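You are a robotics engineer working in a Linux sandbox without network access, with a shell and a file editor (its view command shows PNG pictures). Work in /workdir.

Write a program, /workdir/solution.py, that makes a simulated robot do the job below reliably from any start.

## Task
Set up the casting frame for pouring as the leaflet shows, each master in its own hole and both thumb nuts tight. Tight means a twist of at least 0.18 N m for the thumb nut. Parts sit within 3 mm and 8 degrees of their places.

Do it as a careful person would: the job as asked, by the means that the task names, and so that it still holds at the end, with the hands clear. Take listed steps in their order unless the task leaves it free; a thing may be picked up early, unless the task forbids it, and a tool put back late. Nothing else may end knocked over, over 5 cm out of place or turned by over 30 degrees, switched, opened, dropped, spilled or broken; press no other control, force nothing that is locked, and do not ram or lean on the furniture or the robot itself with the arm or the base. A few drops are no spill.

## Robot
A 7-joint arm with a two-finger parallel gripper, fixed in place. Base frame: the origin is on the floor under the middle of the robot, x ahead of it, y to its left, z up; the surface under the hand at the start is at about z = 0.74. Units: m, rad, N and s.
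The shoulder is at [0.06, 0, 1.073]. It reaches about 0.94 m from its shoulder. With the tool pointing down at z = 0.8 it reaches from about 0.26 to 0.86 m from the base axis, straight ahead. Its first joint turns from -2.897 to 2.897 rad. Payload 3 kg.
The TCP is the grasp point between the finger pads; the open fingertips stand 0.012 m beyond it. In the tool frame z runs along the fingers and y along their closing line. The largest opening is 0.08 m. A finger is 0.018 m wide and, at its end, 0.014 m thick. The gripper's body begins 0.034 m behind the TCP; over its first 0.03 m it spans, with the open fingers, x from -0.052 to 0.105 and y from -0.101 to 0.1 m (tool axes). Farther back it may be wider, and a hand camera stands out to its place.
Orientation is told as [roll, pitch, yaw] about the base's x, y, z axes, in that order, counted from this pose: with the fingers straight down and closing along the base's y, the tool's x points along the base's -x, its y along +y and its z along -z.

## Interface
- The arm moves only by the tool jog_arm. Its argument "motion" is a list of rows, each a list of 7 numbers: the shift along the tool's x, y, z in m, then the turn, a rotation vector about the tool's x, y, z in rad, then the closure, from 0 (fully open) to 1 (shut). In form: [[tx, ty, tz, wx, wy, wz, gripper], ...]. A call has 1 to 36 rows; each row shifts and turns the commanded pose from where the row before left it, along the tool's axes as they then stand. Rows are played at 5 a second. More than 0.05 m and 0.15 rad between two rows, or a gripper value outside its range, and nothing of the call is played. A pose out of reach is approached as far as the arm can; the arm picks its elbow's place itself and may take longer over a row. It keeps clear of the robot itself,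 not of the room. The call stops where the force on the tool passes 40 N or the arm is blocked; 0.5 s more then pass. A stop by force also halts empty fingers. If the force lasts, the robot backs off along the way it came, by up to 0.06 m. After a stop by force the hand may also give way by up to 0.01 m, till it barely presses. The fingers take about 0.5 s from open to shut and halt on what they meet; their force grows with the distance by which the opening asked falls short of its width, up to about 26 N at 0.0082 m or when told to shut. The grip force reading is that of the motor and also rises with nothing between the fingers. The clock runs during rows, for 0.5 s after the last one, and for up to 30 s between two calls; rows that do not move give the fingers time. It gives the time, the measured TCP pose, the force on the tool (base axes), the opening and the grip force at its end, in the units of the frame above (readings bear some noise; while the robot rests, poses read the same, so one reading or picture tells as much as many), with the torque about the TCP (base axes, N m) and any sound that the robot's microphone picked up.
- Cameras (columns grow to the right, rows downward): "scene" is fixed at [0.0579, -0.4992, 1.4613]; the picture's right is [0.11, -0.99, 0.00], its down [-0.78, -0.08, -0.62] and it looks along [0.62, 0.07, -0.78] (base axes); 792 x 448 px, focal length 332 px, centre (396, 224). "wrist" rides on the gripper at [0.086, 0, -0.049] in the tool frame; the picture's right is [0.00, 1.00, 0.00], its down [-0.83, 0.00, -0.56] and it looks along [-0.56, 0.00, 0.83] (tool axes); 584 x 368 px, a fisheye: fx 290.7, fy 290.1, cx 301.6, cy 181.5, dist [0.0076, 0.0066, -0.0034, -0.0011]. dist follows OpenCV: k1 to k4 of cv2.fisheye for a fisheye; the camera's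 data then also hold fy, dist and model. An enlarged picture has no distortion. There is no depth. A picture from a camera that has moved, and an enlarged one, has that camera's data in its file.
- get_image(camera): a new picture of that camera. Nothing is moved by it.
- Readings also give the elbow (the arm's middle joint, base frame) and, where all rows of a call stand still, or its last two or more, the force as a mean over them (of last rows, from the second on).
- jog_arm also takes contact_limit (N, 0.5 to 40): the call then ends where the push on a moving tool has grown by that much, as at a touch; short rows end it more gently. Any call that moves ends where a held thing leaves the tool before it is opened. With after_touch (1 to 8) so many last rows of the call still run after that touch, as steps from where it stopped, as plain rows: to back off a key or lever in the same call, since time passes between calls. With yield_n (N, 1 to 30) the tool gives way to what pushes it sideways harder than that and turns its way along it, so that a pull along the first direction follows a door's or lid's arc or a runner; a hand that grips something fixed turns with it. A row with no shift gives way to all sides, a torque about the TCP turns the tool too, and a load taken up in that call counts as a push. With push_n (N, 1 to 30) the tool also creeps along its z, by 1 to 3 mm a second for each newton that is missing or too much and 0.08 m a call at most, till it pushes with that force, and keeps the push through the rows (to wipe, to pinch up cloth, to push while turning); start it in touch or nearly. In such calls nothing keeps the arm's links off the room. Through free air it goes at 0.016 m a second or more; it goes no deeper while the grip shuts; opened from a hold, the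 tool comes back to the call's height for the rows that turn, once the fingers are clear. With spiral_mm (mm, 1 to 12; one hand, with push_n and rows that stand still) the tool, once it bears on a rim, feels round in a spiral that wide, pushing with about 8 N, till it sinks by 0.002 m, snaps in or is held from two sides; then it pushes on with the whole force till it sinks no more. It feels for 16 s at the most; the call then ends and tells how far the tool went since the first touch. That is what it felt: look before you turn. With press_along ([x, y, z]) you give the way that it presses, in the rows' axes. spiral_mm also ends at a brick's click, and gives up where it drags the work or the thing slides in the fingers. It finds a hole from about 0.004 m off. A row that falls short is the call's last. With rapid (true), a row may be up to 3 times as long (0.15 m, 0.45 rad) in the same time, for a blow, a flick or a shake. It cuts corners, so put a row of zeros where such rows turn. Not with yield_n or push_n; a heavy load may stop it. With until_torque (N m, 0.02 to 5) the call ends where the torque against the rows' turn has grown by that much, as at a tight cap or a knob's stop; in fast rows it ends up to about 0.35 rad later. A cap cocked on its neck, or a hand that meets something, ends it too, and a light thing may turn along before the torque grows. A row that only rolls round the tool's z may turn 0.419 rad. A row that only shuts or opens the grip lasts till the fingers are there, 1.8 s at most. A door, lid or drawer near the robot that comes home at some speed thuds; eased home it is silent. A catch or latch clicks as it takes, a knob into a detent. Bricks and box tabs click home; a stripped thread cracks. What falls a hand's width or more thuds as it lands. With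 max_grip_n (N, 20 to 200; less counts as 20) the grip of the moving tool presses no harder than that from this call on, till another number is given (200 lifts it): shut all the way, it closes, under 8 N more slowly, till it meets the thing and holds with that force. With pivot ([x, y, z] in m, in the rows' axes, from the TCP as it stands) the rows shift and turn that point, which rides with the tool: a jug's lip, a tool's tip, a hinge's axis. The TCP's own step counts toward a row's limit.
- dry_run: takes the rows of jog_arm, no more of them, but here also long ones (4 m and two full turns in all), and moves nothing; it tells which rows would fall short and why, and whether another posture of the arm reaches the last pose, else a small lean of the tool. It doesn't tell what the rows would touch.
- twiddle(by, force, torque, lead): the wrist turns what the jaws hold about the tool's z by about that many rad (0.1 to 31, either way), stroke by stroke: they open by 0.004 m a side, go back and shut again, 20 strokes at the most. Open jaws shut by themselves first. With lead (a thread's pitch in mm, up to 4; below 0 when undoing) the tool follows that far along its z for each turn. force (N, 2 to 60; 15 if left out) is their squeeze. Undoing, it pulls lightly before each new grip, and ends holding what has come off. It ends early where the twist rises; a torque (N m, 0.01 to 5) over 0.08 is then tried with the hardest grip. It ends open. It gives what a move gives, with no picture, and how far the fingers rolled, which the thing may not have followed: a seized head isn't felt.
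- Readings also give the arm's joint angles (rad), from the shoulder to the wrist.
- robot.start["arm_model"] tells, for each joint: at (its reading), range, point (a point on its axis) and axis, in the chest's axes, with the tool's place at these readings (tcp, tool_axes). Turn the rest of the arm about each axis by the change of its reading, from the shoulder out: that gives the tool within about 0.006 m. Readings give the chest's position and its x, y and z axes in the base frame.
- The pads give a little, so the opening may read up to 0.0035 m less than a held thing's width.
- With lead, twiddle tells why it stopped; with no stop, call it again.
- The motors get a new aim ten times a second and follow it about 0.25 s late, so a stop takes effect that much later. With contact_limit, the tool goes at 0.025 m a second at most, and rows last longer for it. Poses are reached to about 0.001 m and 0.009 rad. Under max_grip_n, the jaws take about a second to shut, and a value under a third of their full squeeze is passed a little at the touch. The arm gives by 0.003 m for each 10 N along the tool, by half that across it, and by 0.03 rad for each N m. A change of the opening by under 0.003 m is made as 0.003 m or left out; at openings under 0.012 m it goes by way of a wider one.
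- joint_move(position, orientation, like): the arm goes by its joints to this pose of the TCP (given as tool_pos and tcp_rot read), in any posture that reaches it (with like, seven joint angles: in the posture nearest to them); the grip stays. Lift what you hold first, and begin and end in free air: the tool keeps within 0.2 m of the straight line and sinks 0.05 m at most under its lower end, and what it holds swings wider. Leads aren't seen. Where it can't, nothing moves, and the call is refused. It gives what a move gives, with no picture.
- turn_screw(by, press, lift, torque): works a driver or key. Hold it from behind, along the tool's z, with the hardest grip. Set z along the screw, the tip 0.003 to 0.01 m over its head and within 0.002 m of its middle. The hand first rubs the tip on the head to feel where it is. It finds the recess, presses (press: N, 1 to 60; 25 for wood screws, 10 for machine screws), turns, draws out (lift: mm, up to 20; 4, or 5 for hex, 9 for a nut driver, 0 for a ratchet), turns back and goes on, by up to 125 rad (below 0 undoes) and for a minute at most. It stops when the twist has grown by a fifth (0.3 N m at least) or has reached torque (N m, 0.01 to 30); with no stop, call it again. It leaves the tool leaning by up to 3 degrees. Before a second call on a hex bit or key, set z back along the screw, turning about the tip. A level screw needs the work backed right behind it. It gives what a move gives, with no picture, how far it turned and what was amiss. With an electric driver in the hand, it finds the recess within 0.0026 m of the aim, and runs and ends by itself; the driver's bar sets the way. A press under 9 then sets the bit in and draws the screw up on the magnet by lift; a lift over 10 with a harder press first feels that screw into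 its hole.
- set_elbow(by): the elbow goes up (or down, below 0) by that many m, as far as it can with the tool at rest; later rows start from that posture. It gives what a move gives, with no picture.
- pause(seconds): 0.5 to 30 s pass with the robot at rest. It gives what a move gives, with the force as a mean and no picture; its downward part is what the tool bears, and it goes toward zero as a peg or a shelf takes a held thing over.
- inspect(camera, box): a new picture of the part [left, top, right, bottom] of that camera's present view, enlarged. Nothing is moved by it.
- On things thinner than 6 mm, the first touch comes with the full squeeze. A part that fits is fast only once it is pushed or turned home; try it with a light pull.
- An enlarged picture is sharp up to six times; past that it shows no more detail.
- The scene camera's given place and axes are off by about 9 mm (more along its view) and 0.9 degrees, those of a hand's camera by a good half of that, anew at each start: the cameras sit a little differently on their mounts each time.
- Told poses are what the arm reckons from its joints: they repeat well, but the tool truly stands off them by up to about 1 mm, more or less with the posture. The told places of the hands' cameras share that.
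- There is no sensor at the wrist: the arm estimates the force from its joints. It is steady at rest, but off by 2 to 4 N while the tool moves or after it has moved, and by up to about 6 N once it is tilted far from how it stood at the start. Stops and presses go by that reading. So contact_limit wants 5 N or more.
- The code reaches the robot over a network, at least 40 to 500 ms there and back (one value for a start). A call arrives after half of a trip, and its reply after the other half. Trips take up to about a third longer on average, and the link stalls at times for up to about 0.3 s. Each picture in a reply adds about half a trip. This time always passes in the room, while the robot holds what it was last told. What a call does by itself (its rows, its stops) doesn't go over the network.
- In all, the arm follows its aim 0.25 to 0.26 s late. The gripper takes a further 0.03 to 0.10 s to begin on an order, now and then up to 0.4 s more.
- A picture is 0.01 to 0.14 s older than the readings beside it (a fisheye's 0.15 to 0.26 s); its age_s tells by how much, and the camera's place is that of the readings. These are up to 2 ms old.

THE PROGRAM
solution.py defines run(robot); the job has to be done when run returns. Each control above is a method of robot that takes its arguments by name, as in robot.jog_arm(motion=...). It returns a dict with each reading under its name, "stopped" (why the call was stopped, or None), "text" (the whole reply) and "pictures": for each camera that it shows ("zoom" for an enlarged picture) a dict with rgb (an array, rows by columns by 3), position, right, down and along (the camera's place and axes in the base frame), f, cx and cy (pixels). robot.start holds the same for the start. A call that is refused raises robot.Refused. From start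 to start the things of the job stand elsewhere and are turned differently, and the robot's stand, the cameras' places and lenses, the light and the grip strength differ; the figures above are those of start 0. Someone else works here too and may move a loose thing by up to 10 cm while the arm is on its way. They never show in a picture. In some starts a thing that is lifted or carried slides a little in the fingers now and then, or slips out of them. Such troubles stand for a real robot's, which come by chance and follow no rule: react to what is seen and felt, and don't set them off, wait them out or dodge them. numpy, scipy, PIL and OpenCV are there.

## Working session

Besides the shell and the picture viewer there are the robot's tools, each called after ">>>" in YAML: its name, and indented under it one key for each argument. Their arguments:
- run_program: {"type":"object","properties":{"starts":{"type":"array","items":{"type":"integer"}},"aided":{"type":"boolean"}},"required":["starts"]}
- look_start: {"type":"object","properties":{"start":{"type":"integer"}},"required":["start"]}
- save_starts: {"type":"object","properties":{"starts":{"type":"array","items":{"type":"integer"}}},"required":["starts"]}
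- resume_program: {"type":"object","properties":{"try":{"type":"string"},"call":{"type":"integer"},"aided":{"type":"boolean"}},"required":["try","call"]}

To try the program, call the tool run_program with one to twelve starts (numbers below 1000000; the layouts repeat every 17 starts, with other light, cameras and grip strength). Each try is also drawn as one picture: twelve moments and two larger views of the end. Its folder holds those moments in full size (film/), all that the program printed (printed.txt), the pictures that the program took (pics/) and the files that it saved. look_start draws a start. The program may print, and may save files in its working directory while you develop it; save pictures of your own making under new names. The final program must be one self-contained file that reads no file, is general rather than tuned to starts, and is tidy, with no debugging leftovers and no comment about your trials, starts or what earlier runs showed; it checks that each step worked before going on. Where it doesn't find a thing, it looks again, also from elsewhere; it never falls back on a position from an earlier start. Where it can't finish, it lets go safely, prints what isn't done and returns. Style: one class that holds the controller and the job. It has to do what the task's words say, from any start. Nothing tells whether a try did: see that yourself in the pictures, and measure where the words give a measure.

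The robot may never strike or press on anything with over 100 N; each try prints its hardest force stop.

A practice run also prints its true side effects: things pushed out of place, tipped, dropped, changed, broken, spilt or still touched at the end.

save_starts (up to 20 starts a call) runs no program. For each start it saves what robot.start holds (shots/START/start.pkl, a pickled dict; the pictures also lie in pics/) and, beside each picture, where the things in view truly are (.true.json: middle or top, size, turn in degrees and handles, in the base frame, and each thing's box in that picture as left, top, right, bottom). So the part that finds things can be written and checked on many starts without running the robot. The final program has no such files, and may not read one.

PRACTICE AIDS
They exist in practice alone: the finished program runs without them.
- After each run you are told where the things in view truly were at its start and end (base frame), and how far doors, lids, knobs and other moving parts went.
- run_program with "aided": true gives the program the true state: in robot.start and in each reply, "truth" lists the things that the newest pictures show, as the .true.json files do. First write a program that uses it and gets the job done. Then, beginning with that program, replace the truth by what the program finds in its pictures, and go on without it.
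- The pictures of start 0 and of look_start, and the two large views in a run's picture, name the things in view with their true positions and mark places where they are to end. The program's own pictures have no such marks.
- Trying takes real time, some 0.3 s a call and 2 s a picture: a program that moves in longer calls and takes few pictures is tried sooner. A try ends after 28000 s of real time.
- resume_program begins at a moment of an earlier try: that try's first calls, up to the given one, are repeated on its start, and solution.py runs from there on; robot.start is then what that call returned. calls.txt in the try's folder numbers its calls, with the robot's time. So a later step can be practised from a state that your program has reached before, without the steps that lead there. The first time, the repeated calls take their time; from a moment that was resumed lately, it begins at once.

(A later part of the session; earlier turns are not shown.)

```bash
cd /workdir; cat src/e_survey.py
```

```text
    # ---- Finding things

    def votes(self, views, height, names):
        """For each colour, the share of the pictures that show it over each cell of the map, at this height."""
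        points = GRID + (self.table + height) * UP
        hits = {name: np.zeros(GRID.shape[:2], np.float32) for name in {*names, "wood", "grey"}}
        for view in views:
            near = norm(points - self.camera(view)[:3, 3]) < 0.6
            pixels, misleading = self.project(view, points[near]), self.lookalikes(view)
            for name in hits:
                hidden = misleading if name in names else self.hand_cover(view)
                hits[name][near] += self.look_up(self.colour(view, name) > hidden, pixels, 0)
        plain = hits["wood"] + hits["grey"] + 0.6
        return {name: hits[name] / (plain + hits[name] * (name not in ("wood", "grey", "white"))) for name in hits}

    @staticmethod
    def spots(template, yaws, count, apart=0.016):
        """The best places for a template, which is a list of maps, each with a weight and a rectangle in mm."""
        size = int(max(np.hypot(max(-x0, x1), max(-y0, y1)) for _, _, x0, x1, y0, y1 in template) * MM / CELL) + 1
        offsets = np.stack(np.meshgrid(*[np.arange(-size, size + 1) * CELL / MM] * 2, [0]), -1)[:, :, 0]
        best, best_yaw = np.full(GRID.shape[:2], -np.inf), np.zeros(GRID.shape[:2])
        for yaw in np.radians(yaws):
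            x, y, _ = np.moveaxis(carry(upright((0, 0, 0), -yaw), offsets), -1, 0)
            score = 0
            for votes, weight, x0, x1, y0, y1 in template:
                kernel = np.clip(np.minimum.reduce([x - x0, x1 - x, y - y0, y1 - y]) * MM / CELL + 0.5, 0, 1)
                score = score + cv2.filter2D(votes, -1, weight * kernel / kernel.sum(), borderType=cv2.BORDER_CONSTANT)
            best_yaw[score > best], best = yaw, np.maximum(score, best)
        found = []
        for _ in range(count):
            cell = np.unravel_index(best.argmax(), best.shape)
            found.append((best[cell], upright(GRID[cell], best_yaw[cell])))
            local = carry(inverse(found[-1][1]), GRID)
            best[(np.abs(local[..., 0]) < max(apart, template[0][3] * MM)) & (np.abs(local[..., 1]) < apart)] = -np.inf
        return found

    def showing(self, views, point, count=4):
        """The nearest of these pictures in which the hand leaves the point free."""
        views = [view for view in views if not self.look_up(self.hand_cover(view), self.project(view, point), 1)]
        return sorted(views, key=lambda view: norm(self.camera(view)[:3, 3] - point))[:count]

    def plate_spots(self, views, yaws):
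        """Poses at which the maps show a rectangle of the plate's size with a red label."""
        votes = self.votes(views, PLATE_TOP, ["label"])
        template = [(votes["grey"], 1, -122, 122, -70, 70), (votes["wood"], -1, -122, 122, -70, 70),
                    (votes["label"], 1, -24, 24, -66, -54), (votes["wood"], 0.5, -145, 145, -95, 95)]
        return [shifted(spot, self.table * UP) for score, spot in self.spots(template, yaws, 3, 0.05) if score > 0.4]

    def spot_plate(self, views):
        """Takes the plate to be the first spot whose edges and label the pictures confirm. Tells whether there is one."""
        for spot in self.plate_spots(views, range(0, 360, 4)):
            for view in self.showing(views, spot[:3, 3], 2):
                plate, agreement, _ = self.fit_plate([view], spot, (9, 9, 9, 1.5, 1.5, 5))
                if agreement > 0.5 and self.filling(LABEL, [view], [self.hand_cover(view)], plate) > 0.4:
                    self.plate = upright((*plate[:2, 3], self.table), yaw_of(plate))
                    return True
        return False

    def follow_plate(self, views):
        """Finds the plate again, where it was or where it has been moved to."""
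        before = self.plate
        if not self.track_plate(self.showing(views, before[:3, 3], 3)):
            for spot in self.plate_spots(views, np.degrees(yaw_of(before)) + np.arange(-60, 61, 4)):
                self.move_plate(spot)
                if self.track_plate(self.showing(views, spot[:3, 3], 3)):
                    return
            self.move_plate(before)

    def spot_leaflet(self, views, wood, grey):
        """Looks for the leaflet's foot, a straight end of the bare wood somewhere beyond the plate."""
        wood = np.where((np.abs(carry(inverse(self.plate), GRID)[..., :2]) < [0.125, 0.075]).all(-1), 0.8, wood).astype(np.float32)
        template = [(wood, -1, -205, 205, 4, 60), (wood, 1, -210, 210, -24, -4), (grey, 0.5, -205, 205, 4, 30),
                    (wood, 0.5, 220, 250, -10, 40), (wood, 0.5, -250, -220, -10, 40)]
        bearing = np.degrees(polar(self.plate[:3, 3])[0])
        (score, spot), = self.spots(template, bearing - 90 + np.arange(-70, 70, 2), 1)
        if score > 0.8:
            spot = shifted(spot, self.table * UP)
            views = self.showing(views, spot[:3, 3])
            self.leaflet = self.fit(LEAFLET, views, [self.hand_cover(view) for view in views], spot, (9, 9, 0.1, 0.1, 0.1, 3))[0]

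    def candidates(self, shape, votes):
        """Poses at which the maps suggest a part of this sort."""
        def poses(template, yaws, count, height=0):
            return [shifted(spot, (self.table + height * MM) * UP) for score, spot in self.spots(template, yaws, count) if score > 0.2]

        maps = {height: layer[shape.colour] * self.in_workspace(GRID) for height, layer in votes.items()}
        half, yaws = shape.radius / MM, range(0, 180, 3)
        if shape.family == "wall":
            filled = (maps[22] + maps[34] + 2 * maps[72]) / 4
            yield from poses([(filled, 1, -half, half, -3, 3), (filled, -0.5, -half - 30, half + 30, -16, 16)], yaws, 7, 6)
            for height in 10, 34, 90:
                for spot in poses([(maps[height], 1, -half, half, -30, 30), (maps[height], -1, -half - 30, half + 30, -66, 66)], yaws, 2, height):
                    yield spot @ pose(turn=(np.pi / 2, 0, 0)) @ pose(-shape.middle)
        elif shape.family == "bar":
            on_frame = maps[90] * (norm((GRID - self.plate[:3, 3])[..., :2]) < 0.16)
            for dark, count, height in (maps[10], 6, 0), (on_frame, 1, 81):
                yield from poses([(dark, 1, -half, half, -9, 9), (dark, -1, -150, 150, -30, 30)], yaws, count, height)
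        else:
            filled = np.maximum.reduce([maps[10], maps[22], maps[34]])
            yield from poses([(filled, 1, -6, 6, -6, 6), (filled, -1, -34, 34, -34, 34)], [0], 14)

    def off_leaflet(self, points, margin):
        """Whether points are this far before or beside the leaflet."""
        if self.leaflet is None:
            return True
        x, y, _ = np.moveaxis(carry(inverse(self.leaflet), points), -1, 0)
        return (np.abs(x) > 0.21 + margin) | (y < -margin)

    def in_workspace(self, points):
        return (norm((points - SHOULDER)[..., :2]) < 0.97) & self.off_leaflet(points, 0)

    def is_vacant(self, point):
        """Whether a part that is still to be found could have its middle here."""
        known = [(part.kind, carry(inverse(part.pose), point)) for part in self.parts if part.pose is not None]
        return self.in_workspace(point) and all(
            norm(local - shape.middle) > 13 * MM and norm(local - shape.skin).min() > 5 * MM for shape, local in known)

    def map_table(self, views):
        """Finds the leaflet, the table's bare wood, and the grey racks that stand on it."""
        floor = self.votes(views, 0, [])
        self.spot_leaflet(views, floor["wood"], floor["grey"])
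        self.bare = cv2.morphologyEx(np.uint8(floor["wood"] > 0.6), cv2.MORPH_CLOSE, np.ones((3, 3)))
        grey = cv2.morphologyEx(np.uint8(self.votes(views, PLATE_TOP, [])["grey"] > 0.55), cv2.MORPH_CLOSE, np.ones((3, 3)))
        self.raised = grey & cv2.dilate(cv2.erode(grey, np.ones((9, 9))), np.ones((13, 13))) & self.off_leaflet(GRID, 35 * MM)

    def spot_parts(self, views):
        """Gives each part that is not in place the pose that suits the pictures."""
        loose = [part for part in self.parts if not part.done]
        votes = {height: self.votes(views, height * MM, {part.kind.colour for part in loose}) for height in (10, 22, 34, 72, 90)}
        last_seen = [(part.name, part.pose) for part in loose if part.pose is not None]
        for part in loose:
            part.pose = None
        for name in sorted({part.name for part in loose}, key=lambda name: (-KINDS[name].radius, name)):
            shape, wanted = KINDS[name], [part for part in loose if part.name == name]
            doubtful = []
            expected = [self.plate @ part.place for part in wanted if part.tried] + [seen for sort, seen in last_seen if sort == name]
            for spot in chain(expected, self.candidates(shape, votes)):
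                point = carry(spot, shape.middle)
                shown = self.showing(views, point)
                if len(shown) > 1 and self.is_vacant(point):
                    placed, score = self.fit_anew(shape, shown, point, [spot])
                    if any(norm((placed - missed)[:3, 3]) < 20 * MM for part in wanted for missed in part.missed):
                        score = min(score, 0.41)
                    if score > 0.65:
                        self.assign(wanted, placed)
                    elif score > 0.4:
                        doubtful.append((placed, score))
                if not wanted:
                    break
            for placed, _ in sorted(doubtful, key=lambda fit: -fit[1]):
                self.assign(wanted, placed)

    def assign(self, wanted, placed):
        """Hands a pose to one of the wanted parts of a sort: to the one whose place it is, if there is one."""
        if wanted and self.is_vacant(carry(placed, wanted[0].kind.middle)):
            at_place = [norm((self.plate @ part.place - placed)[:3, 3]) < 15 * MM for part in wanted]
            wanted.pop(int(np.argmax(at_place))).pose = placed

    def find_plate(self):
        """Sweeps the table till the plate shows, then measures it and the camera's mount from several sides."""
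        for bearing in 0, 0.6, -0.6, 0.3, -0.3, 1.1, -1.1, 1.6, -1.6:
            views = []
            for distance, lean in SURVEY_RINGS[:2 if abs(bearing) < 1 else 1]:
                self.travel(from_course([bearing, distance, self.table + 0.24, 0, lean, 0]))
                views.append(self.snap())
            self.balance(views)
            if self.spot_plate(views):
                middle = carry(self.plate, PLATE_TOP * UP)
                views = []
                for swing, side, lean in CALIBRATION_VIEWS:
                    tools = [about(SHOULDER, swing * UP) @ self.viewpoint(middle, 0.27, side * share, lean) for share in (1, 0.7, 0.4)]
                    views += self.look_from(tools, middle, 0.14)
                if self.calibrate(views):
                    return
                self.mount, self.plate = np.eye(4), None
        raise Unfinished("the plate was not found")

    def survey(self):
        """Looks the table over, from other places each time, till all parts are found."""
        if self.bare is None:
            self.find_plate()
        views = []
        for shift, wide in (0, 1), (0.17, 1.1), (-0.17, 1.25):
            centre = polar(self.plate[:3, 3])[0] + shift
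            for way, (distance, lean) in zip((0.36, -0.3), SURVEY_RINGS):
                for bearing in centre + wide * way * np.arange(-2, 3):
                    self.travel(from_course([bearing, distance + 0.2 * shift, self.table + 0.23, 0, lean, 2 * shift]))
                    views.append(self.snap())
            self.balance(views)
            self.follow_plate(views)
            self.map_table(views)
            self.spot_parts(views)
            if all(part.pose is not None for part in self.parts):
                return

    def move_plate(self, plate):
        for part in self.parts:
            if part.done:
                part.pose = plate @ inverse(self.plate) @ part.pose
        self.plate = plate

    def track_plate(self, views):
        """Follows the plate's small moves, by its edges or by the walls that hide them. Tells whether it was seen."""
        if not views:
            return False
        boxed = [part for part in self.parts if part.done and part.kind.family in ("master", "wall")]
        walls = [part for part in boxed if part.kind.family == "wall"]
        if len(walls) < 3:
            plate, agreement, _ = self.fit_plate(views, self.plate)
        else:
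            frame = SimpleNamespace(colour="teal or orange", sunk=20 * MM,
                                    pieces=[carry(wall.place, piece) for wall in walls for piece in wall.kind.pieces])
            plate, agreement = self.fit(frame, views, [self.cover(view, None, *boxed) for view in views], self.plate, LEVEL)
        if agreement > 0.4:
            self.move_plate(upright((*plate[:2, 3], self.table), yaw_of(plate)))
        return agreement > 0.4

    @staticmethod
    def viewpoint(point, distance, side, lean):
        """The tool pose from which the camera looks at a point."""
        tool = upright((0, 0, 0), polar(point)[0] + side) @ pose(turn=(0, lean, 0)) @ FINGERS_DOWN
        camera = tool @ CAMERA
        return shifted(tool, point - distance * camera[:3, 2] - camera[:3, 3])

    def look_from(self, tools, point, radius, subject=None):
        """A list with one enlarged picture, from the first of these poses that is free and has a clear view."""
        tools = np.array(tools)
        relief = self.relief(point, subject)
        costs = self.hindrance(shifted(tools, -20 * MM * UP), np.full(len(tools), 0.08), relief)
        costs[~self.postures(tools)[1] | (tools[:, 2, 3] < self.table + 0.135)] = np.inf
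        if subject is not None:
            sight = point + np.linspace(0.06, 0.7, 60)[:, None] * ((tools @ CAMERA)[:, None, :3, 3] - point)
            costs += 3 * (self.clearance(sight, relief)[0] < 0)
        if not np.isfinite(costs).any():
            return []
        self.travel(tools[np.argmin(costs + 0.01 * np.arange(len(tools)))])
        return [self.snap(point, radius)]

    def close_ups(self, point, radius, subject):
        """Enlarged pictures of a point from the left, the front and the right."""
        views = []
        oblique = (1.0, 0.1), (1.4, 0.3), (0.8, -0.1), (1.0, 0.45), (0.6, -0.3), (0.4, -0.5)
        choices = [oblique, [(0, lean) for lean in (-0.25, 0, 0.3, -0.45, -0.6)], [(-side, lean) for side, lean in oblique]]
        for choice in choices[::1 if to_course(self.tool())[5] > 0 else -1]:
            tools = [self.viewpoint(point, distance, *way) for way in choice for distance in (0.24, 0.3)]
            views += self.look_from(tools, point, radius, subject)
        return views

    def locate(self, part):
        """Measures a part from close by."""
        shape = part.kind
        point = carry(part.pose, shape.middle)
        views = self.close_ups(point, shape.radius + 25 * MM, part)
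        if len(views) < 2:
            raise Setback(f"the {part.name} can't be seen from two sides")
        place = self.plate @ part.place
        expected = [part.pose, place] if norm((place - part.pose)[:3, 3]) < 15 * MM else [part.pose]
        placed, score = self.fit_anew(shape, views, point, expected, part)
        if score < 0.5:
            part.missed.append(part.pose)
            raise Setback(f"the {part.name} is not where it was")
        part.pose = placed
```

```bash
cd /workdir; cat src/f_plan.py
```

```text
    # ---- Planning grasps

    def relief(self, centre, without=None, margins=(2, 6)):
        """Height maps in mm cells of all that stands around a point, widened by a tight and by a roomy margin."""
        origin = np.r_[centre[:2] - 0.25, 0]
        heights = np.full((500, 500), self.table, np.float32)
        if self.raised is not None:
            cells = (origin[:2] + np.stack(np.meshgrid(np.arange(500), np.arange(500)), -1) * MM - GRID[0, 0, :2]) / CELL
            heights += PLATE_TOP * self.look_up(self.raised, cells, 0)
        things = [(part.pose, part.kind.skin) for part in self.parts if part is not without and part is not self.held]
        for placed, points in [*things, (self.plate, PLATE_SKIN), (self.leaflet, LEAFLET.skin)]:
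            if placed is not None:
                points = carry(placed, points)
                cells = np.round((points - origin)[:, :2] / MM).astype(int)
                inside = ((cells >= 0) & (cells < 500)).all(1)
                np.maximum.at(heights, (cells[inside, 1], cells[inside, 0]), points[inside, 2].astype(np.float32))
        return origin, [cv2.dilate(heights, cv2.getStructuringElement(cv2.MORPH_ELLIPSE, (2 * margin + 1,) * 2))
                        for margin in margins]

    def clearance(self, points, relief):
        """How high the lowest of each row of points is over the tight and over the roomy map."""
        origin, maps = relief
        columns, rows = np.moveaxis(np.clip(np.round((points - origin)[..., :2] / MM), 0, 499).astype(int), -1, 0)
        return [(points[..., 2] - heights[rows, columns]).min(-1) for heights in maps]

    def hindrance(self, tools, openings, relief):
        """For hands that come straight down to these poses: 0 with room to spare, more if tight, infinite if they hit."""
        costs = np.zeros(len(tools))
        for first in range(0, len(tools), 200):
            some = slice(first, first + 200)
            points = (HAND + openings[some, None, None] * HAND_TRAVEL) @ tools[some, :3, :3].transpose(0, 2, 1) + tools[some, None, :3, 3]
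            tight, roomy = self.clearance(points, relief)
            body = self.clearance(points[:, -len(BODY):], relief)[1]
            squeeze = np.interp(roomy / MM, (0, 1.2, 4), (1.2, 0.4, 0)) + np.interp(body / MM, (2, 9), (0.8, 0))
            costs[some] = np.where((tight > 1.2 * MM) & (body > 2 * MM), squeeze, np.inf)
        return costs

    def effort(self, tools, openings, relief):
        """The hindrance of these tool poses, with a cost for lean and for postures near the arm's limits."""
        costs = self.hindrance(tools, openings, relief)
        free = np.flatnonzero(np.isfinite(costs) & (tools[:, 2, 2] < 0.1))
        costs[np.setdiff1d(np.arange(len(tools)), free)] = np.inf
        if len(free):
            angles, reached = self.postures(tools[free])
            _, _, axes, points = self.links(angles)
            for aside in -0.06, 0, 0.06:
                reached &= self.clearance(WRIST + (points + aside * axes)[:, 5:6], relief)[1] > 0
            strain = 0.25 * np.abs(angles[:, 6] + 0.3) + 2 * np.maximum(0, 1.0 - angles[:, 3]) + np.arccos(-tools[free, 2, 2].clip(-1, 1))
            costs[free] += np.where(reached, strain, np.inf)
        return costs

    @staticmethod
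    def grasp(contact, yaw, pitch, depth, width, cost, lean=0.0, aside=0.0):
        """A grasp in a part's frame that meets the contact point this far beyond and beside the TCP."""
        tool = upright(contact, yaw) @ pose(turn=(0, pitch, 0)) @ pose(turn=(lean, 0, 0)) @ FINGERS_DOWN @ pose((aside, 0, -depth))
        return SimpleNamespace(tool=tool, contact=np.array(contact), width=width, cost=cost + abs(pitch) + 100 * abs(aside))

    @staticmethod
    def bulges(points):
        """Where pads that close along y would meet a figure squarely: the middle, the width and a cost for each place."""
        found = []
        for level in np.arange(52, 6, -1.5) * MM:
            band = points[np.abs(points[:, 2] - level) < 4 * MM]
            if len(band) < 30:
                continue
            sinkings = [(side * band[:, 1]).max() - side * band[:, 1] for side in (1, -1)]
            left, right = (band[sinking < 0.3 * MM].mean(0) for sinking in sinkings)
            small, large = sorted((sinking < MM).sum() for sinking in sinkings)
            contact, width, skew = (left + right) / 2, left[1] - right[1], norm((left - right)[[0, 2]])
            if width > 10 * MM and skew < 0.3 * width and abs(contact[2] - level) < 2 * MM:
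                doubtful = skew > 0.25 * width or large > 2.5 * small
                found.append((contact, width, 6 * skew / width + 6 * MM / width + 4 / small + 3 * doubtful))
        found.sort(key=lambda bulge: bulge[2] > 3)
        distinct = []
        for bulge in found:
            if all(abs(bulge[0][2] - other[0][2]) > 2.5 * MM for other in distinct):
                distinct.append(bulge)
        return distinct

    @staticmethod
    def fits_between(shape, grasp):
        """Whether nothing of a small part meets the fingers before the grasp's contact points do, or meets the palm."""
        x, y, z = carry(inverse(grasp.tool), shape.skin).T
        between = (np.abs(x) < 10 * MM) & (z < 12.5 * MM)
        return z.min() > -31 * MM and (np.abs(y) - 5 * MM * (z < -7 * MM))[between].max() < grasp.width / 2 + 0.6 * MM

    def figure_grasps(self, shape, yaws, pitches, asides, depths, worst):
        """Grasps whose pads meet a master or a nut at two opposite bulges and nowhere else."""
        grasps = []
        for yaw in np.radians(yaws):
            bulges = self.bulges(carry(upright((0, 0, 0), -yaw * bool(shape.turns)), shape.skin))
            grasps += [self.grasp(carry(upright((0, 0, 0), yaw), contact), yaw, np.radians(pitch), depth * MM, width,
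                                  cost + 0.06 * abs(depth - 3), aside=aside * MM)
                       for (contact, width, cost), pitch, aside, depth in product(bulges, pitches, asides, depths)
                       if cost < worst and contact[2] < shape.highest_grip]
        return [grasp for grasp in grasps if self.fits_between(shape, grasp)]

    def wall_grasps(self, shape):
        """Grasps by the faces at the top, and, for a wall that lies flat, by the long edges."""
        top, ways, end = 2 * shape.middle[2], (0, np.pi), (shape.radius - 6 * MM) // (9 * MM)
        choices = product(np.arange(-end, end + 1) * 9 * MM, ways, np.radians(PITCHES), (0, 4 * MM), (0, -0.06, 0.06))
        return ([self.grasp((x, 0, top - 4 * MM), yaw, pitch, depth, 6 * MM, 25 * abs(x) + 100 * depth + 3 * abs(pitch) + 40 * abs(lean), lean)
                 for x, yaw, pitch, depth, lean in choices]
                + [self.grasp((x * MM, 0, top / 2), yaw, 0, 10.4 * MM, top, abs(x) / 30, lean)
                   for x, yaw, lean in product((0, -15, 15, -30, 30), ways, (-np.pi / 2, np.pi / 2))])

    def grasps(self, part):
        """The grasps for a part. For a small one that lies, they are those whose closing line is about level."""
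        shape = part.kind
        level = round(np.degrees(np.arctan2(*part.pose[2, 1::-1]))) if shape.small and tilt_of(part.pose) > 0.5 else None
        if (part.name, level) not in self.known_grasps:
            if shape.family == "wall":
                grasps = self.wall_grasps(shape)
            elif shape.family == "bar":
                choices = product(np.arange(-45, 46, 15) * MM, (0, np.pi), np.radians(PITCHES[:7]), (7.5 * MM, 10 * MM))
                grasps = [self.grasp((x, 0, 6 * MM), yaw, pitch, depth, 20 * MM, 40 * abs(x) + 100 * depth) for x, yaw, pitch, depth in choices]
            elif level is None:
                grasps = self.figure_grasps(shape, range(0, 360, 15), PITCHES, (0,), (2, 5, 7.5, 9), 3)
            else:
                grasps = [grasp for side in (1, -1) for grasp in self.figure_grasps(
                    shape, level + 90 - 90 * side + np.array([0, -7, 7]), side * np.arange(20, 161, 7), (0, -5.5, 5.5), (3, 7.5, 9.5), 9)]
            self.known_grasps[part.name, level] = grasps
        return self.known_grasps[part.name, level]

    def parking_spots(self, part):
        """Bare places on the table, within easy reach, the roomiest and nearest first."""
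        bare = self.bare.copy()
        for other in self.parts:
            if other.pose is not None and other is not self.held:
                columns, rows = np.round((carry(other.pose, other.kind.skin) - GRID[0, 0])[:, :2].T / CELL).astype(int)
                bare[rows.clip(0, len(bare) - 1), columns.clip(0, bare.shape[1] - 1)] = 0
        room = cv2.distanceTransform(bare, cv2.DIST_L2, 5) * CELL
        distance = norm(GRID - SHOULDER)
        merit = np.minimum(room, 0.13) - 0.06 * norm((GRID - part.pose[:3, 3])[..., :2]) - 0.5 * np.maximum(np.abs(distance - 0.58) - 0.1, 0)
        merit[(room < 35 * MM) | (distance < 0.36) | (distance > 0.76)] = -np.inf
        spots = []
        while len(spots) < 8 and np.isfinite(merit).any():
            spots.append(GRID[np.unravel_index(merit.argmax(), merit.shape)])
            merit[norm(GRID - spots[-1]) < 0.08] = -np.inf
        return spots

    def parking_poses(self, part, attitude):
        """For each parking spot, the poses in which a part would rest there in this attitude, turned all useful ways."""
        shape = part.kind
        attitude = pose(turn=turn_of(attitude)) @ pose(-shape.middle)
        lift = self.table - carry(attitude, shape.corners)[:, 2].min()
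        for spot in self.parking_spots(part):
            poses = np.array([upright(spot + lift * UP, yaw) @ attitude for yaw in np.arange(24) * np.pi / 12])
            relief = self.relief(spot, part)
            points = np.array([carry(placed, shape.skin[::7]) for placed in poses])
            free = (self.clearance(points, relief)[1] > -MM) & self.look_up(self.bare, (points - GRID[0, 0])[..., :2] / CELL, 0).all(1)
            if free.any() and tilt_of(attitude) > 0.5:
                counts = self.righting_grasps(part, poses, relief) * free
                free &= counts >= 0.8 * counts.max()
            if free.any():
                yield poses[free], relief

    def righting_grasps(self, part, poses, relief):
        """For each pose of a part on its side, how many grasps from towards its top the arm could make."""
        grasps = [grasp for grasp in self.grasps(part) if grasp.tool[2, 2] < -0.3 and carry(poses[0] @ grasp.tool, HAND[::9])[:, 2].min() > self.table]
        grasps = grasps[::len(grasps) // 60 + 1]
        if not grasps:
            return np.zeros(len(poses))
        tools = np.array([placed @ grasp.tool for placed in poses for grasp in grasps])
        costs = self.effort(tools, np.tile([grasp.width + RELEASE for grasp in grasps], len(poses)), relief)
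        return np.isfinite(costs).reshape(len(poses), -1).sum(1)

    def best_pairing(self, grasps, costs, goals, relief):
        """The cheapest grasp and goal with which the hand has room at the goal, or None."""
        order = np.argsort(costs)[:np.isfinite(costs).sum()]
        batch = max(1, 500 // len(goals))
        for first in range(0, len(order), batch):
            some = order[first:first + batch]
            tools = np.array([goal @ grasps[index].tool for index in some for goal in goals])
            openings = np.repeat([grasps[index].width + RELEASE for index in some], len(goals))
            totals = self.effort(tools, openings, relief).reshape(len(some), -1) + costs[some, None]
            if np.isfinite(totals).any():
                row, column = np.unravel_index(totals.argmin(), totals.shape)
                return grasps[some[row]], goals[column]
        return None

    def grasp_costs(self, part):
        """What each grasp costs where the part is now; those like one that was tried before cost more."""
        grasps = self.grasps(part)
        tools, widths = np.array([grasp.tool for grasp in grasps]), np.array([grasp.width for grasp in grasps])
        overhang = 16 * MM * np.tan(np.arcsin(min(abs(part.pose[2, 1]), 0.85))) * (part.kind.family == "wall")
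        openings = np.minimum(widths + RELEASE + MM + 2 * overhang, 0.08)
        costs = self.effort(part.pose @ tools, openings, self.relief(part.pose[:3, 3])) + [grasp.cost for grasp in grasps]
        for tried in part.tried:
            near = norm(np.array([grasp.contact for grasp in grasps]) - tried.contact) < 3 * MM
            costs += 0.4 * (near & (np.abs(tools[:, :3, 1] @ tried.tool[:3, 1]) > 0.93))
        return costs

    def plan_placing(self, part, costs):
        """A grasp that suits both where the part is and its place in the frame, with that place; or None."""
        shape, grasps, place = part.kind, self.grasps(part), self.plate @ part.place
        twins = np.array([place @ upright((0, 0, 0), spin) for spin in np.linspace(0, 2 * np.pi, shape.turns or 24, endpoint=False)])
        steep = np.array([-grasp.tool[2, 2] for grasp in grasps]) > (0.99 if shape.family == "nut" else 0.8)
        return self.best_pairing(grasps, np.where(steep, costs, np.inf), twins, self.relief(place[:3, 3], part))

    def rests(self, part):
        """The attitudes in which a part may be set down, best first, each with the swivel between the pads that it takes."""
        axis = part.pose[:3, 2]
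        yield np.eye(4), 0
        if part.kind.small:
            yield from ((np.eye(4), swivel) for swivel in np.radians([12, 24, 35]))
        if part.kind.family == "wall" and abs(part.pose[2, 1]) > 0.7:
            yield pose(turn=(0, np.pi / 2, 0)), 0
        if part.kind.small and tilt_of(part.pose) > 1.85:
            hinge = np.cross(axis + 1e-3 * part.pose[:3, 0], UP)
            yield pose(turn=hinge / norm(hinge) * (tilt_of(part.pose) - 1.72)) @ part.pose, 0
        yield part.pose, 0

    def swivelled(self, grasp, angle):
        """What becomes of a grasp when the part's top swivels towards the hand by this angle."""
        turn = -np.sign(grasp.tool[2, 0]) * angle * grasp.tool[:3, 1]
        return SimpleNamespace(tool=about(grasp.contact, turn) @ grasp.tool, width=grasp.width, first=grasp)

    def plan_parking(self, part, grasps, costs):
        """A grasp and the pose at a roomy spot in which the part is to meet the table; or None."""
        grasps, costs = [grasp for grasp, cost in zip(grasps, costs) if np.isfinite(cost)], costs[np.isfinite(costs)]
        for attitude, swivel in self.rests(part):
            ends = [self.swivelled(grasp, swivel) for grasp in grasps]
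            allowed = [carry(pose(turn=turn_of(attitude)), -end.tool[:3, 2])[2] > -0.1
                       and (swivel == 0 or self.fits_between(part.kind, end)) for end in ends]
            for poses, relief in islice(self.parking_poses(part, attitude), 4 * any(allowed)):
                pairing = self.best_pairing(ends, np.where(allowed, costs, np.inf), poses, relief)
                if pairing:
                    end, goal = pairing
                    return end.first, goal @ end.tool @ inverse(end.first.tool)
        return None

    def free_run(self, points, way, centre, without, longest):
        """How far these points of a thing can slide this way, short of running into something. They may graze it."""
        origin, (heights,) = self.relief(centre, without, margins=(1,))
        cores = origin, [cv2.erode(heights, np.ones((5, 5))) - 2 * MM]
        runs = np.arange(0, longest + 7 * MM, 2 * MM)
        inside = self.clearance((points + runs[:, None, None] * way)[:, :, None], cores)[0] < 0
        blocked = (inside & ~inside[0]).any(1)
        return runs[blocked.argmax()] - 6 * MM if blocked.any() else longest

    def hooks(self, points, middle, yaw, opening):
        """Poses of the fingers just behind these points of a thing, from which they would draw it along a heading."""
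        along, across, height = carry(inverse(upright((*middle[:2], self.table), yaw)), points).T
        hooks = []
        for aside, lift, pitch in product(np.arange(-120, 121, 15) * MM if opening else [0], np.arange(3 * MM, height.max(), 4 * MM),
                                          np.radians(PITCHES[::2])):
            met = (np.abs(across - aside) < opening / 2 + 14 * MM) & (height > lift + 2 * MM)
            if met.any():
                behind = ((height - lift) * np.tan(pitch) - along)[met].max() + 7 * MM
                edge = carry(upright((*middle[:2], self.table), yaw), (-behind, aside, lift))
                hooks += [self.grasp(edge, yaw + turn, side * pitch, 12 * MM, opening, 20 * abs(aside) + 80 * lift, aside=side * 9 * MM)
                          for side, turn in ((1, 0), (-1, np.pi))]
        return hooks

    def plan_raking(self, part):
        """A pose behind a loose part, the pull that draws it nearer and into the open, and the fingers' opening; or None."""
        shape = part.kind
        if tilt_of(part.pose) < 0.2 and part.pose[2, 3] > self.table + 3 * MM:
            return None
        middle, points = carry(part.pose, shape.middle), carry(part.pose, shape.skin[::len(shape.skin) // 1500 + 1])
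        everything, others = self.relief(middle), self.relief(middle, part)
        bare = others[1][0] < self.table + MM
        room = np.minimum((ndimage.distance_transform_edt(bare) - ndimage.distance_transform_edt(~bare)) * MM, 0.04)
        pulls = []
        for yaw in yaw_of(part.pose) + np.radians(np.arange(0, 360, 15 if shape.small else 90)):
            run = self.free_run(points, heading(yaw), middle, part, (80 if shape.family == "wall" else 50) * MM)
            ends = points + run * heading(yaw)
            merit = self.look_up(room, (ends - others[0])[:, :2] / MM, 0).mean() - max(0, abs(polar(ends.mean(0))[1] - 0.58) - 0.12)
            if run > 12 * MM:
                pulls.append((merit, yaw, (run + 7 * MM) * heading(yaw)))
        for _, yaw, pull in sorted(pulls, key=lambda pull: -pull[0])[:len(pulls) // 2 + 1]:
            opening = RAKE * (np.ptp(points @ heading(yaw + np.pi / 2)) > 0.1)
            hooks = self.hooks(points, middle, yaw, opening)
            tools, openings = np.array([hook.tool for hook in hooks]), np.full(len(hooks), opening)
            costs = self.effort(tools, openings, everything) + [hook.cost for hook in hooks]
            for share in 0.2, 0.4, 0.6, 0.8, 1:
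                costs += self.hindrance(shifted(tools, share * pull), openings, others) / 5
            if np.isfinite(costs).any():
                return tools[costs.argmin()], pull, opening
        return None
```

```bash
cd /workdir; cat src/g_job.py
```

```text
    # ---- Moving

    def move(self, path, **options):
        """A jog that must not be stopped."""
        stopped = self.jog(path, **options)
        self.check_hold()
        if stopped:
            raise Setback(f"the arm was stopped: {stopped}")

    def check_hold(self):
        if self.held is not None:
            part, part.pose = self.held, self.tool() @ self.in_hand
            if self.reading["width"] < 2.5 * MM or "left the tool" in (self.reading["stopped"] or ""):
                self.held = None
                raise Setback(f"the {part.name} slipped out of the fingers")

    def cruising_height(self, *tools):
        """The TCP's height at which the hand and its load, turned like these poses or as now, pass over studs and parts."""
        points = HAND if self.held is None else np.vstack([HAND, carry(self.in_hand, self.held.kind.corners)])
        hanging = max(-(points @ tool[2, :3]).min() for tool in (self.tool(), *tools))
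        tops = [carry(part.pose, part.kind.corners)[:, 2].max() for part in self.parts if part.pose is not None and part is not self.held]
        return max([self.table + STUD_TOP, *tops]) + 25 * MM + max(hanging, 30 * MM)

    def travel(self, goal):
        """Goes up, round the base and down to a pose in free air."""
        start, end = to_course(self.tool()), to_course(goal)
        courses = [start, start.copy(), end.copy(), end]
        height = self.cruising_height(*map(from_course, np.linspace(start, end, 9)))
        for course in courses[1:3]:
            course[2] = max(course[2], height)
        if abs(end[0] - start[0]) > 0.12 or abs(end[5] - start[5]) > 0.3:
            courses[2:2] = [np.minimum(course, [9, 0.72 - 0.2 * np.sin(max(course[4], 0)), 9, 9, 9, 9]) for course in courses[1:3]]
        path = []
        for a, b in zip(courses, courses[1:]):
            length = abs(b[0] - a[0]) * max(a[1], b[1]) + norm((b - a)[1:3])
            count = int(np.ceil(max(length, (abs(b[5] - a[5] + b[0] - a[0]) + norm((b - a)[3:5])) / 3.2) / 0.04))
            path += [from_course(a + (b - a) * (index + 1) / count) for index in range(count)]
        self.move(path, rest=2)
        for remedy in "jog", "joints", "jog":
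            miss = inverse(goal) @ self.tool()
            if norm(miss[:3, 3]) < 4 * MM and norm(turn_of(miss)) < 0.03:
                break
            if remedy == "jog":
                self.move([goal], step=0.02, rest=2)
            else:
                self.change_posture(goal)

    def change_posture(self, goal):
        """Reaches a pose by the joints, high over the table, in the usual posture."""
        high = shifted(goal, max(0, self.cruising_height(goal) + 0.05 - goal[2, 3]) * UP)
        self.jog([shifted(self.tool(), max(0, high[2, 3] - self.tool()[2, 3]) * UP)])
        try:
            self.reading = self.robot.joint_move(
                position=high[:3, 3].tolist(), like=self.postures([high])[0][0].tolist(),
                orientation=Rotation.from_matrix((high @ FINGERS_DOWN)[:3, :3]).as_euler("xyz").tolist())
        except self.robot.Refused:
            raise Setback("a pose is out of the arm's reach") from None

    def lower(self, goal, limit=8):
        """Comes straight down to a pose, mending its line on the way. Tells whether it touched something."""
        for height, step in (25 * MM, 10 * MM), (7 * MM, 4 * MM), (2 * MM, 2 * MM), (0, 1 * MM):
            above = self.tool()[2, 3] - goal[2, 3]
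            if above > height + MM or height == 0:
                path = [shifted(goal, max(height, above - 3 * MM) * UP), shifted(goal, height * UP)]
                stopped = self.jog(path, step=step, contact_limit=limit)
                self.check_hold()
                if stopped:
                    return True
        return False

    def rise(self, by):
        self.move([shifted(self.tool(), by * UP)], step=0.012)

    def withdraw(self):
        self.rise(max(0, self.cruising_height() - self.tool()[2, 3]))

    # ---- Handling

    def open_around(self, tool, width):
        """Opens the fingers beyond a width, as far as there is room at this pose."""
        openings = np.minimum(width + np.array([22, 16, 12, 30, 40, 50, 60, 8]) * MM, 0.08)
        costs = self.hindrance(np.array([tool] * len(openings)), openings, self.relief(tool[:3, 3]))
        self.set_opening(openings[costs.argmin() if np.isfinite(costs).any() else -1])

    def pick(self, part, grasp):
        """Checks from just above that the part is still there, grips it and lifts it."""
        shape, tool = part.kind, part.pose @ grasp.tool
        self.open_around(tool, grasp.width)
        top = carry(part.pose, shape.corners)[:, 2].max()
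        self.travel(shifted(tool, (top + 45 * MM - tool[2, 3]) * UP))
        point = carry(part.pose, shape.middle)
        view = self.snap(point, shape.radius + 15 * MM)
        placed, score = self.fit(shape, [view], [self.cover(view, point, part)], part.pose, (0.7, 0.7, 0.1, 0.1, 0.1, 0.5), coarse=(3,))
        if score < 0.3:
            raise Setback(f"the {part.name} has been moved")
        if self.lower(placed @ grasp.tool) and (self.tool() - placed @ grasp.tool)[2, 3] > 2 * MM:
            raise Setback(f"the hand met something on its way to the {part.name}")
        part.tried.append(grasp)
        self.set_opening(0, max_grip_n=GRIP)
        self.jog([], rest=2)
        if abs(self.reading["width"] + MM - grasp.width) > 4 * MM:
            part.missed.append(part.pose)
            self.set_opening(max(self.reading["width"], grasp.width) + RELEASE)
            raise Setback(f"the fingers missed the {part.name}")
        self.held, self.contact, self.tight = part, grasp.contact, False
        self.in_hand = self.gripped = self.settled(shape, inverse(self.tool()) @ placed)
        stopped = self.jog([shifted(self.tool(), 16 * MM * UP)], step=4 * MM, contact_limit=25)
        self.check_hold()
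        if stopped:
            self.release()
            raise Setback(f"the {part.name} does not come free")

    def settled(self, shape, in_hand):
        """A part's pose in the hand once the pads have centred it and squared its flat faces."""
        if not shape.small:
            across = in_hand[:3, np.abs(in_hand[1, :3]).argmax()]
            in_hand = about(carry(in_hand, self.contact), np.cross(across, [0, np.sign(across[1]), 0])) @ in_hand
        return shifted(in_hand, [0, -carry(in_hand, self.contact)[1], 0])

    def measure_held(self):
        """Measures how the part sits in the fingers: much as it was gripped, unless it has plainly slid."""
        part, shape = self.held, self.held.kind
        point = carry(self.tool() @ self.in_hand, shape.middle)
        view = self.snap(point, shape.radius + 12 * MM) if shape.small else self.snap()
        cover, gripped = self.cover(view, point, part), view.tool @ self.gripped
        if shape.small and self.share_in_view(view, cover, part) < 0.5 * self.share_in_view(view, self.hand_cover(view), part):
            return
        frame = view.tool @ pose(carry(self.gripped, self.contact))
        firm, loose = IN_HAND_SPREADS[shape.small]
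        placed, score = self.fit(shape, [view], [cover], gripped, firm, frame, coarse=())
        for drop in (0, 6 * MM) if score < 0.85 else ():
            slid, better = self.fit(shape, [view], [cover], shifted(gripped, -drop * UP), loose, frame)
            if better > score + 0.1:
                placed, score = slid, better - 0.08
                self.gripped = inverse(view.tool) @ slid
        if shape.small and score < 0.35:
            raise Setback(f"the {part.name} does not sit in the fingers as it should")
        self.in_hand, part.pose = inverse(view.tool) @ placed, placed

    def release(self):
        self.held.pose, self.held = self.tool() @ self.in_hand, None
        self.open_around(self.tool(), self.reading["width"])
        self.jog([], rest=1)
        self.withdraw()

    def holding_pose(self, goal):
        """The tool's pose for the held part at a goal."""
        shape = self.held.kind
        return (goal if shape.turns else self.nearest_twin(shape, goal, self.tool() @ self.in_hand)) @ inverse(self.in_hand)

    def has_room(self, tool):
        """Whether the hand, as wide open as its load lets it be, fits at this pose."""
        relief = self.relief(tool[:3, 3], margins=(1, 1))
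        return np.isfinite(self.effort(shifted(tool, 2 * MM * UP)[None], np.array([self.reading["width"] + 4 * MM]), relief)[0])

    def set_down(self, goal):
        """Puts the held part on the table."""
        self.travel(shifted(goal @ inverse(self.in_hand), 30 * MM * UP))
        self.measure_held()
        tool = goal @ inverse(self.in_hand)
        if not self.has_room(tool):
            raise Setback(f"the hand has no room with the {self.held.name} as it is held")
        if not self.lower(shifted(tool, 3 * MM * UP)):
            self.jog([shifted(tool, -4 * MM * UP)], step=0.7 * MM, contact_limit=5)
        if self.held.kind.small and 0.1 < tilt_of(goal) < 0.7:
            self.stand_up()
        self.release()

    def stand_up(self):
        """Presses the held part, which leans, on the table and draws it upright: it swivels between the pads."""
        tool, corners = self.tool(), self.held.kind.corners
        angle = np.arctan2(tool[2, 0], tool[2, 2]) - np.arctan2(self.in_hand[0, 2], self.in_hand[2, 2])
        leaning = tool @ self.in_hand
        self.in_hand = about(carry(self.in_hand, self.contact), (0, angle, 0)) @ self.in_hand
        standing = tool @ self.in_hand
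        draw = (leaning - standing)[:3, 3]
        draw[2] = carry(leaning, corners)[:, 2].min() - carry(standing, corners)[:, 2].min()
        pressed = shifted(tool, -PRESS * UP)
        self.move([pressed, shifted(pressed, draw), shifted(tool, draw)], step=MM, rest=1)

    def insert(self, goal):
        """Lines the held part up with the plate by sight and lowers it home, trying a little aside where it is stopped."""
        part, place = self.held, inverse(self.plate) @ goal
        entry, slack, push = INSERTIONS.get(part.name, INSERTIONS["master"])
        self.travel(shifted(goal @ inverse(self.in_hand), (max(entry, 40 * MM) + 25 * MM) * UP))
        self.measure_held()
        if not self.track_plate([self.snap(self.plate[:3, 3], 0.2)]):
            raise Setback("the plate is not where it was")
        if not self.has_room(self.holding_pose(self.plate @ place)):
            raise Setback(f"the hand has no room with the {part.name} as it is held")
        for aside in ASIDE:
            if self.lower(shifted(self.holding_pose(self.plate @ place), (entry + 5 * MM) * UP)):
                self.rise(8 * MM)
            self.measure_held()
            self.track_plate([self.snap(self.plate[:3, 3], 0.2)])
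            tool = self.holding_pose(self.plate @ place)
            tool = shifted(tool, aside @ [np.cross(UP, tool[:3, 1]), tool[:3, 1] * [1, 1, 0]])
            if not self.lower(shifted(tool, (entry + MM) * UP), push):
                self.jog([shifted(tool, -8 * MM * UP)], step=1.2 * MM, contact_limit=push)
                self.check_hold()
            if part.pose[2, 3] - (self.plate @ place)[2, 3] < slack:
                return
            self.rise((self.plate @ place)[2, 3] + entry + 9 * MM - part.pose[2, 3])
        raise Setback(f"the {part.name} does not go home")

    def sight_nut(self, nut):
        """Measures a nut on its stud. Gives the pose in which the upright hand, rolled as now, grips it."""
        view = self.snap(carry(nut.pose, nut.kind.middle), 30 * MM)
        placed, score = self.fit(nut.kind, [view], [self.hand_cover(view)], pose(nut.pose[:3, 3]), (1.5, 1.5, 2, 1, 1, 1), coarse=(4, 2))
        if score < 0.5:
            nut.done = False
            raise Setback("a thumb nut is not seen on its stud")
        nut.pose = placed
        return upright(placed[:3, 3] + 16 * MM * UP, yaw_of(view.tool @ FINGERS_DOWN)) @ FINGERS_DOWN

    def straddle(self, nut):
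        """Brings the open fingers down round a nut on its stud."""
        self.withdraw()
        self.set_opening(NUT_OPENING)
        self.travel(upright(nut.pose[:3, 3] + 45 * MM * UP, polar(nut.pose[:3, 3])[0]) @ FINGERS_DOWN)
        if self.lower(self.sight_nut(nut)):
            raise Setback("the hand met something on its way to a thumb nut")

    def run_down(self, nut):
        """Runs a nut to just over its seat: any further, and it would tip the bar while the other end is free."""
        self.straddle(nut)
        for _ in range(8):
            self.move([self.sight_nut(nut)], step=2 * MM, rest=1)
            gap = nut.pose[2, 3] - (self.plate @ nut.place)[2, 3]
            if gap < 1.6 * MM:
                return
            turn = min(12, (gap - 1.1 * MM) / LEAD * 2 * np.pi)
            self.reading = self.robot.twiddle(by=float(turn), force=15, torque=TIGHT, lead=LEAD / MM)
            jammed = self.reading["stopped"]
            self.set_opening(NUT_OPENING)
            if jammed and gap < 2.5 * MM:
                return
        raise Setback("a thumb nut does not run down its stud")

    def twist_nut(self):
        """Turns the nut between the fingers with the hardest grip, which slips once the nut is tight, and tries it.

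        Tells whether the nut then stood the torque at once.
        """
        def rolled(*angles):
            return [centred @ upright((0, 0, 0), angle) for angle in angles]

        centred = self.tool()
        self.move(rolled(-1.3), rest=1)
        self.set_opening(0, max_grip_n=200)
        self.move(rolled(1.2), rest=1)
        self.set_opening(NUT_OPENING)
        self.move(rolled(-0.6, -0.45), rest=1)
        self.set_opening(0)
        stopped = self.jog(rolled(0.25), step=5 * MM, until_torque=TIGHT) or ""
        self.set_opening(NUT_OPENING)
        return "torque" in stopped

    def tighten_nuts(self):
        """Runs both nuts down and twists them by turns: often enough to close their gaps, and till both stand the torque."""
        nuts = [part for part in self.parts if part.kind.family == "nut"]
        for nut in nuts:
            self.run_down(nut)
        for count in range(1, 9):
            firm = []
            for nut in nuts:
                self.straddle(nut)
                firm.append(self.twist_nut())
            if all(firm) and count >= 3:
                self.tight = True
                return self.withdraw()
        raise Unfinished("the thumb nuts do not stand the torque")

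    def rake(self, tool, pull, opening):
        """Sets the fingers down at a pose and draws what stands before them along the table."""
        self.set_opening(opening)
        self.travel(shifted(tool, 60 * MM * UP))
        if self.lower(tool):
            raise Setback("the hand met something on its way down")
        self.jog([shifted(tool, pull)], step=4 * MM, contact_limit=25)
        self.move([shifted(self.tool(), -5 * MM * pull / norm(pull))], step=2 * MM)
        self.withdraw()

    # ---- The job

    def is_home(self, part):
        """Whether a part sits at its place; for a nut it is enough to be on its stud."""
        miss = inverse(self.nearest_twin(part.kind, self.plate @ part.place, part.pose)) @ part.pose
        x, y, z = carry(miss, part.kind.middle) - part.kind.middle
        aside, above, turned = (6, 12, 15) if part.kind.family == "nut" else (2.6, 2, 6)
        return np.hypot(x, y) < aside * MM and -4 * MM < z < above * MM and norm(turn_of(miss)) < np.radians(turned)

    def empty_hand(self):
        """Lifts the hand clear, and sets what it holds down on the table."""
        self.jog([shifted(self.tool(), max(0, self.cruising_height() - self.tool()[2, 3]) * UP)], step=0.012)
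        self.check_hold()
        if self.held is not None:
            grasp = SimpleNamespace(tool=inverse(self.in_hand), contact=self.contact, width=self.reading["width"] + 2 * MM)
            pairing = self.plan_parking(self.held, [grasp], np.zeros(1))
            if pairing is None:
                raise Unfinished(f"there is no room to set the {self.held.name} down")
            self.set_down(pairing[1])
        self.set_opening(0.08)

    def draw_plate_near(self):
        """Tows the plate a little by its near stud, if the far stud is beyond the upright hand's reach."""
        near, far = sorted(carry(self.plate, block((-106, 106), (0,), (84,))), key=lambda stud: polar(stud)[1])
        way = (near - far) / norm(near - far)
        if polar(far)[1] < UPRIGHT_REACH + 8 * MM:
            return
        rim = carry(self.plate, block(np.sign(way @ self.plate[:3, 0]) * np.array([134]), np.arange(-70, 71, 2), (8,)))
        wanted = (polar(far)[1] - UPRIGHT_REACH) / max(-way @ heading(polar(far)[0]), 0.3)
        run = self.free_run(rim, way, near, None, min(wanted, 40 * MM - self.plate_drawn))
        tool = upright(near - 22 * MM * way, np.arctan2(way[1], way[0])) @ FINGERS_DOWN
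        tools = np.array([tool, tool @ upright((0, 0, 0), np.pi)])
        costs = self.effort(tools, np.zeros(2), self.relief(near))
        if run > 5 * MM and np.isfinite(costs).any():
            self.plate_drawn += run
            self.rake(tools[costs.argmin()], (run + 9 * MM) * way, 0)
            self.move_plate(shifted(self.plate, run * way))
            if not self.track_plate(self.close_ups(carry(self.plate, PLATE_TOP * UP), 0.14, None)):
                raise Setback("the plate is not where it was drawn to")

    def make_way(self, part, costs):
        """Parks a part for a new grasp, or parks a neighbour that is in the way, or rakes the part into the open."""
        def distance(other):
            return norm(carry(part.pose, part.kind.skin) - carry(other.pose, other.kind.middle)).min()

        raking = self.plan_raking(part)
        neighbours = [other for other in self.parts if not other.done and other.pose is not None and other is not part
                      and distance(other) < 0.07 and (part.kind.small and other.kind.small or not raking)]
        for other in [part, *sorted(neighbours, key=distance)]:
            if other is not part:
                self.locate(other)
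            pairing = self.plan_parking(other, self.grasps(other), costs if other is part else self.grasp_costs(other))
            if pairing:
                self.pick(other, pairing[0])
                return self.set_down(pairing[1])
        if not raking:
            raise Setback(f"there is no way to grasp the {part.name}")
        self.rake(*raking)
        self.unsure = True

    def advance(self, part):
        """Measures a part, and either finds it at its place or takes it one move further."""
        part.moves += 1
        if part.moves > MOST_MOVES:
            raise Unfinished(f"the {part.name} could not be put in its place")
        if part.pose is None:
            raise Setback(f"the {part.name} was not found")
        if part.step < 3:
            self.draw_plate_near()
        self.locate(part)
        part.done = self.is_home(part)
        if part.done:
            return
        costs = self.grasp_costs(part)
        pairing = self.plan_placing(part, costs)
        if pairing is None:
            return self.make_way(part, costs)
        self.pick(part, pairing[0])
        self.insert(pairing[1])
        self.release()

    def review(self):
        """Looks the frame over and takes back as not done what is plainly in view but not at its place.

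        From the short walls on, each step's parts lock in all earlier ones, and vouch for them by being at their places.
        """
        views = self.close_ups(carry(self.plate, 50 * MM * UP), 0.13, None)
        if not self.track_plate(views):
            raise Setback("the plate is not where it was")
        done = [part for part in self.parts if part.done]
        latest = max((part.step for part in done), default=0)
        for part in [part for part in done if part.step == latest or latest < 3]:
            covers = [self.cover(view, carry(part.pose, part.kind.middle), part) for view in views]
            if sum(self.share_in_view(view, hidden, part) > 0.6 for view, hidden in zip(views, covers)) > 1:
                start = self.nearest_twin(part.kind, self.plate @ part.place, part.pose)
                start = shifted(start, (part.kind.family == "nut") * (part.pose - start)[2, 3] * UP)
                placed, score = self.fit(part.kind, views, covers, start, (1.5, 1.5, 1.5, 1, 1, 2), coarse=(3,))
                part.pose = placed if score > 0.4 else part.pose
                part.done = score > 0.4 and self.is_home(part)

    def proceed(self):
        """Does what the job needs next. Tells whether the job is finished."""
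        if self.unsure:
            self.empty_hand()
            self.survey()
            self.unsure = False
        part = next((part for part in self.parts if not part.done), None)
        progress = len(STEPS) + self.tight if part is None else part.step
        if progress > self.reviewed:
            self.review()
            self.reviewed = progress
        elif part is not None:
            self.advance(part)
        elif not self.tight:
            self.tighten_nuts()
        else:
            return True
        return False

    def stand_clear(self):
        """Lets go of what is still held, on the table if there is room, and lifts the open hand."""
        try:
            self.empty_hand()
        except (Setback, Unfinished):
            if self.held is not None:
                self.jog([shifted(self.tool(), (self.table - self.tool()[2, 3]) * UP)], step=4 * MM, contact_limit=6)
                self.held = None
                self.set_opening(self.reading["width"] + RELEASE)
        self.jog([shifted(self.tool(), max(0, self.table + 0.22 - self.tool()[2, 3]) * UP)], step=0.012, rest=2)

    def work(self):
        try:
            for _ in range(MOST_SETBACKS):
                try:
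                    while not self.proceed():
                        pass
                    print("The casting frame is set up.")
                    break
                except Setback as setback:
                    print(f"Trying again: {setback}.")
                    self.unsure = True
            else:
                raise Unfinished("there were too many setbacks")
        except Unfinished as reason:
            left = [f"placing the {part.name}" for part in self.parts if not part.done] + ["tightening the nuts"] * (not self.tight)
            print(f"Stopped, since {reason}. Not done: {', '.join(left) or 'the last check'}.")
        self.stand_clear()


def run(robot):
    FrameSetter(robot).work()
```

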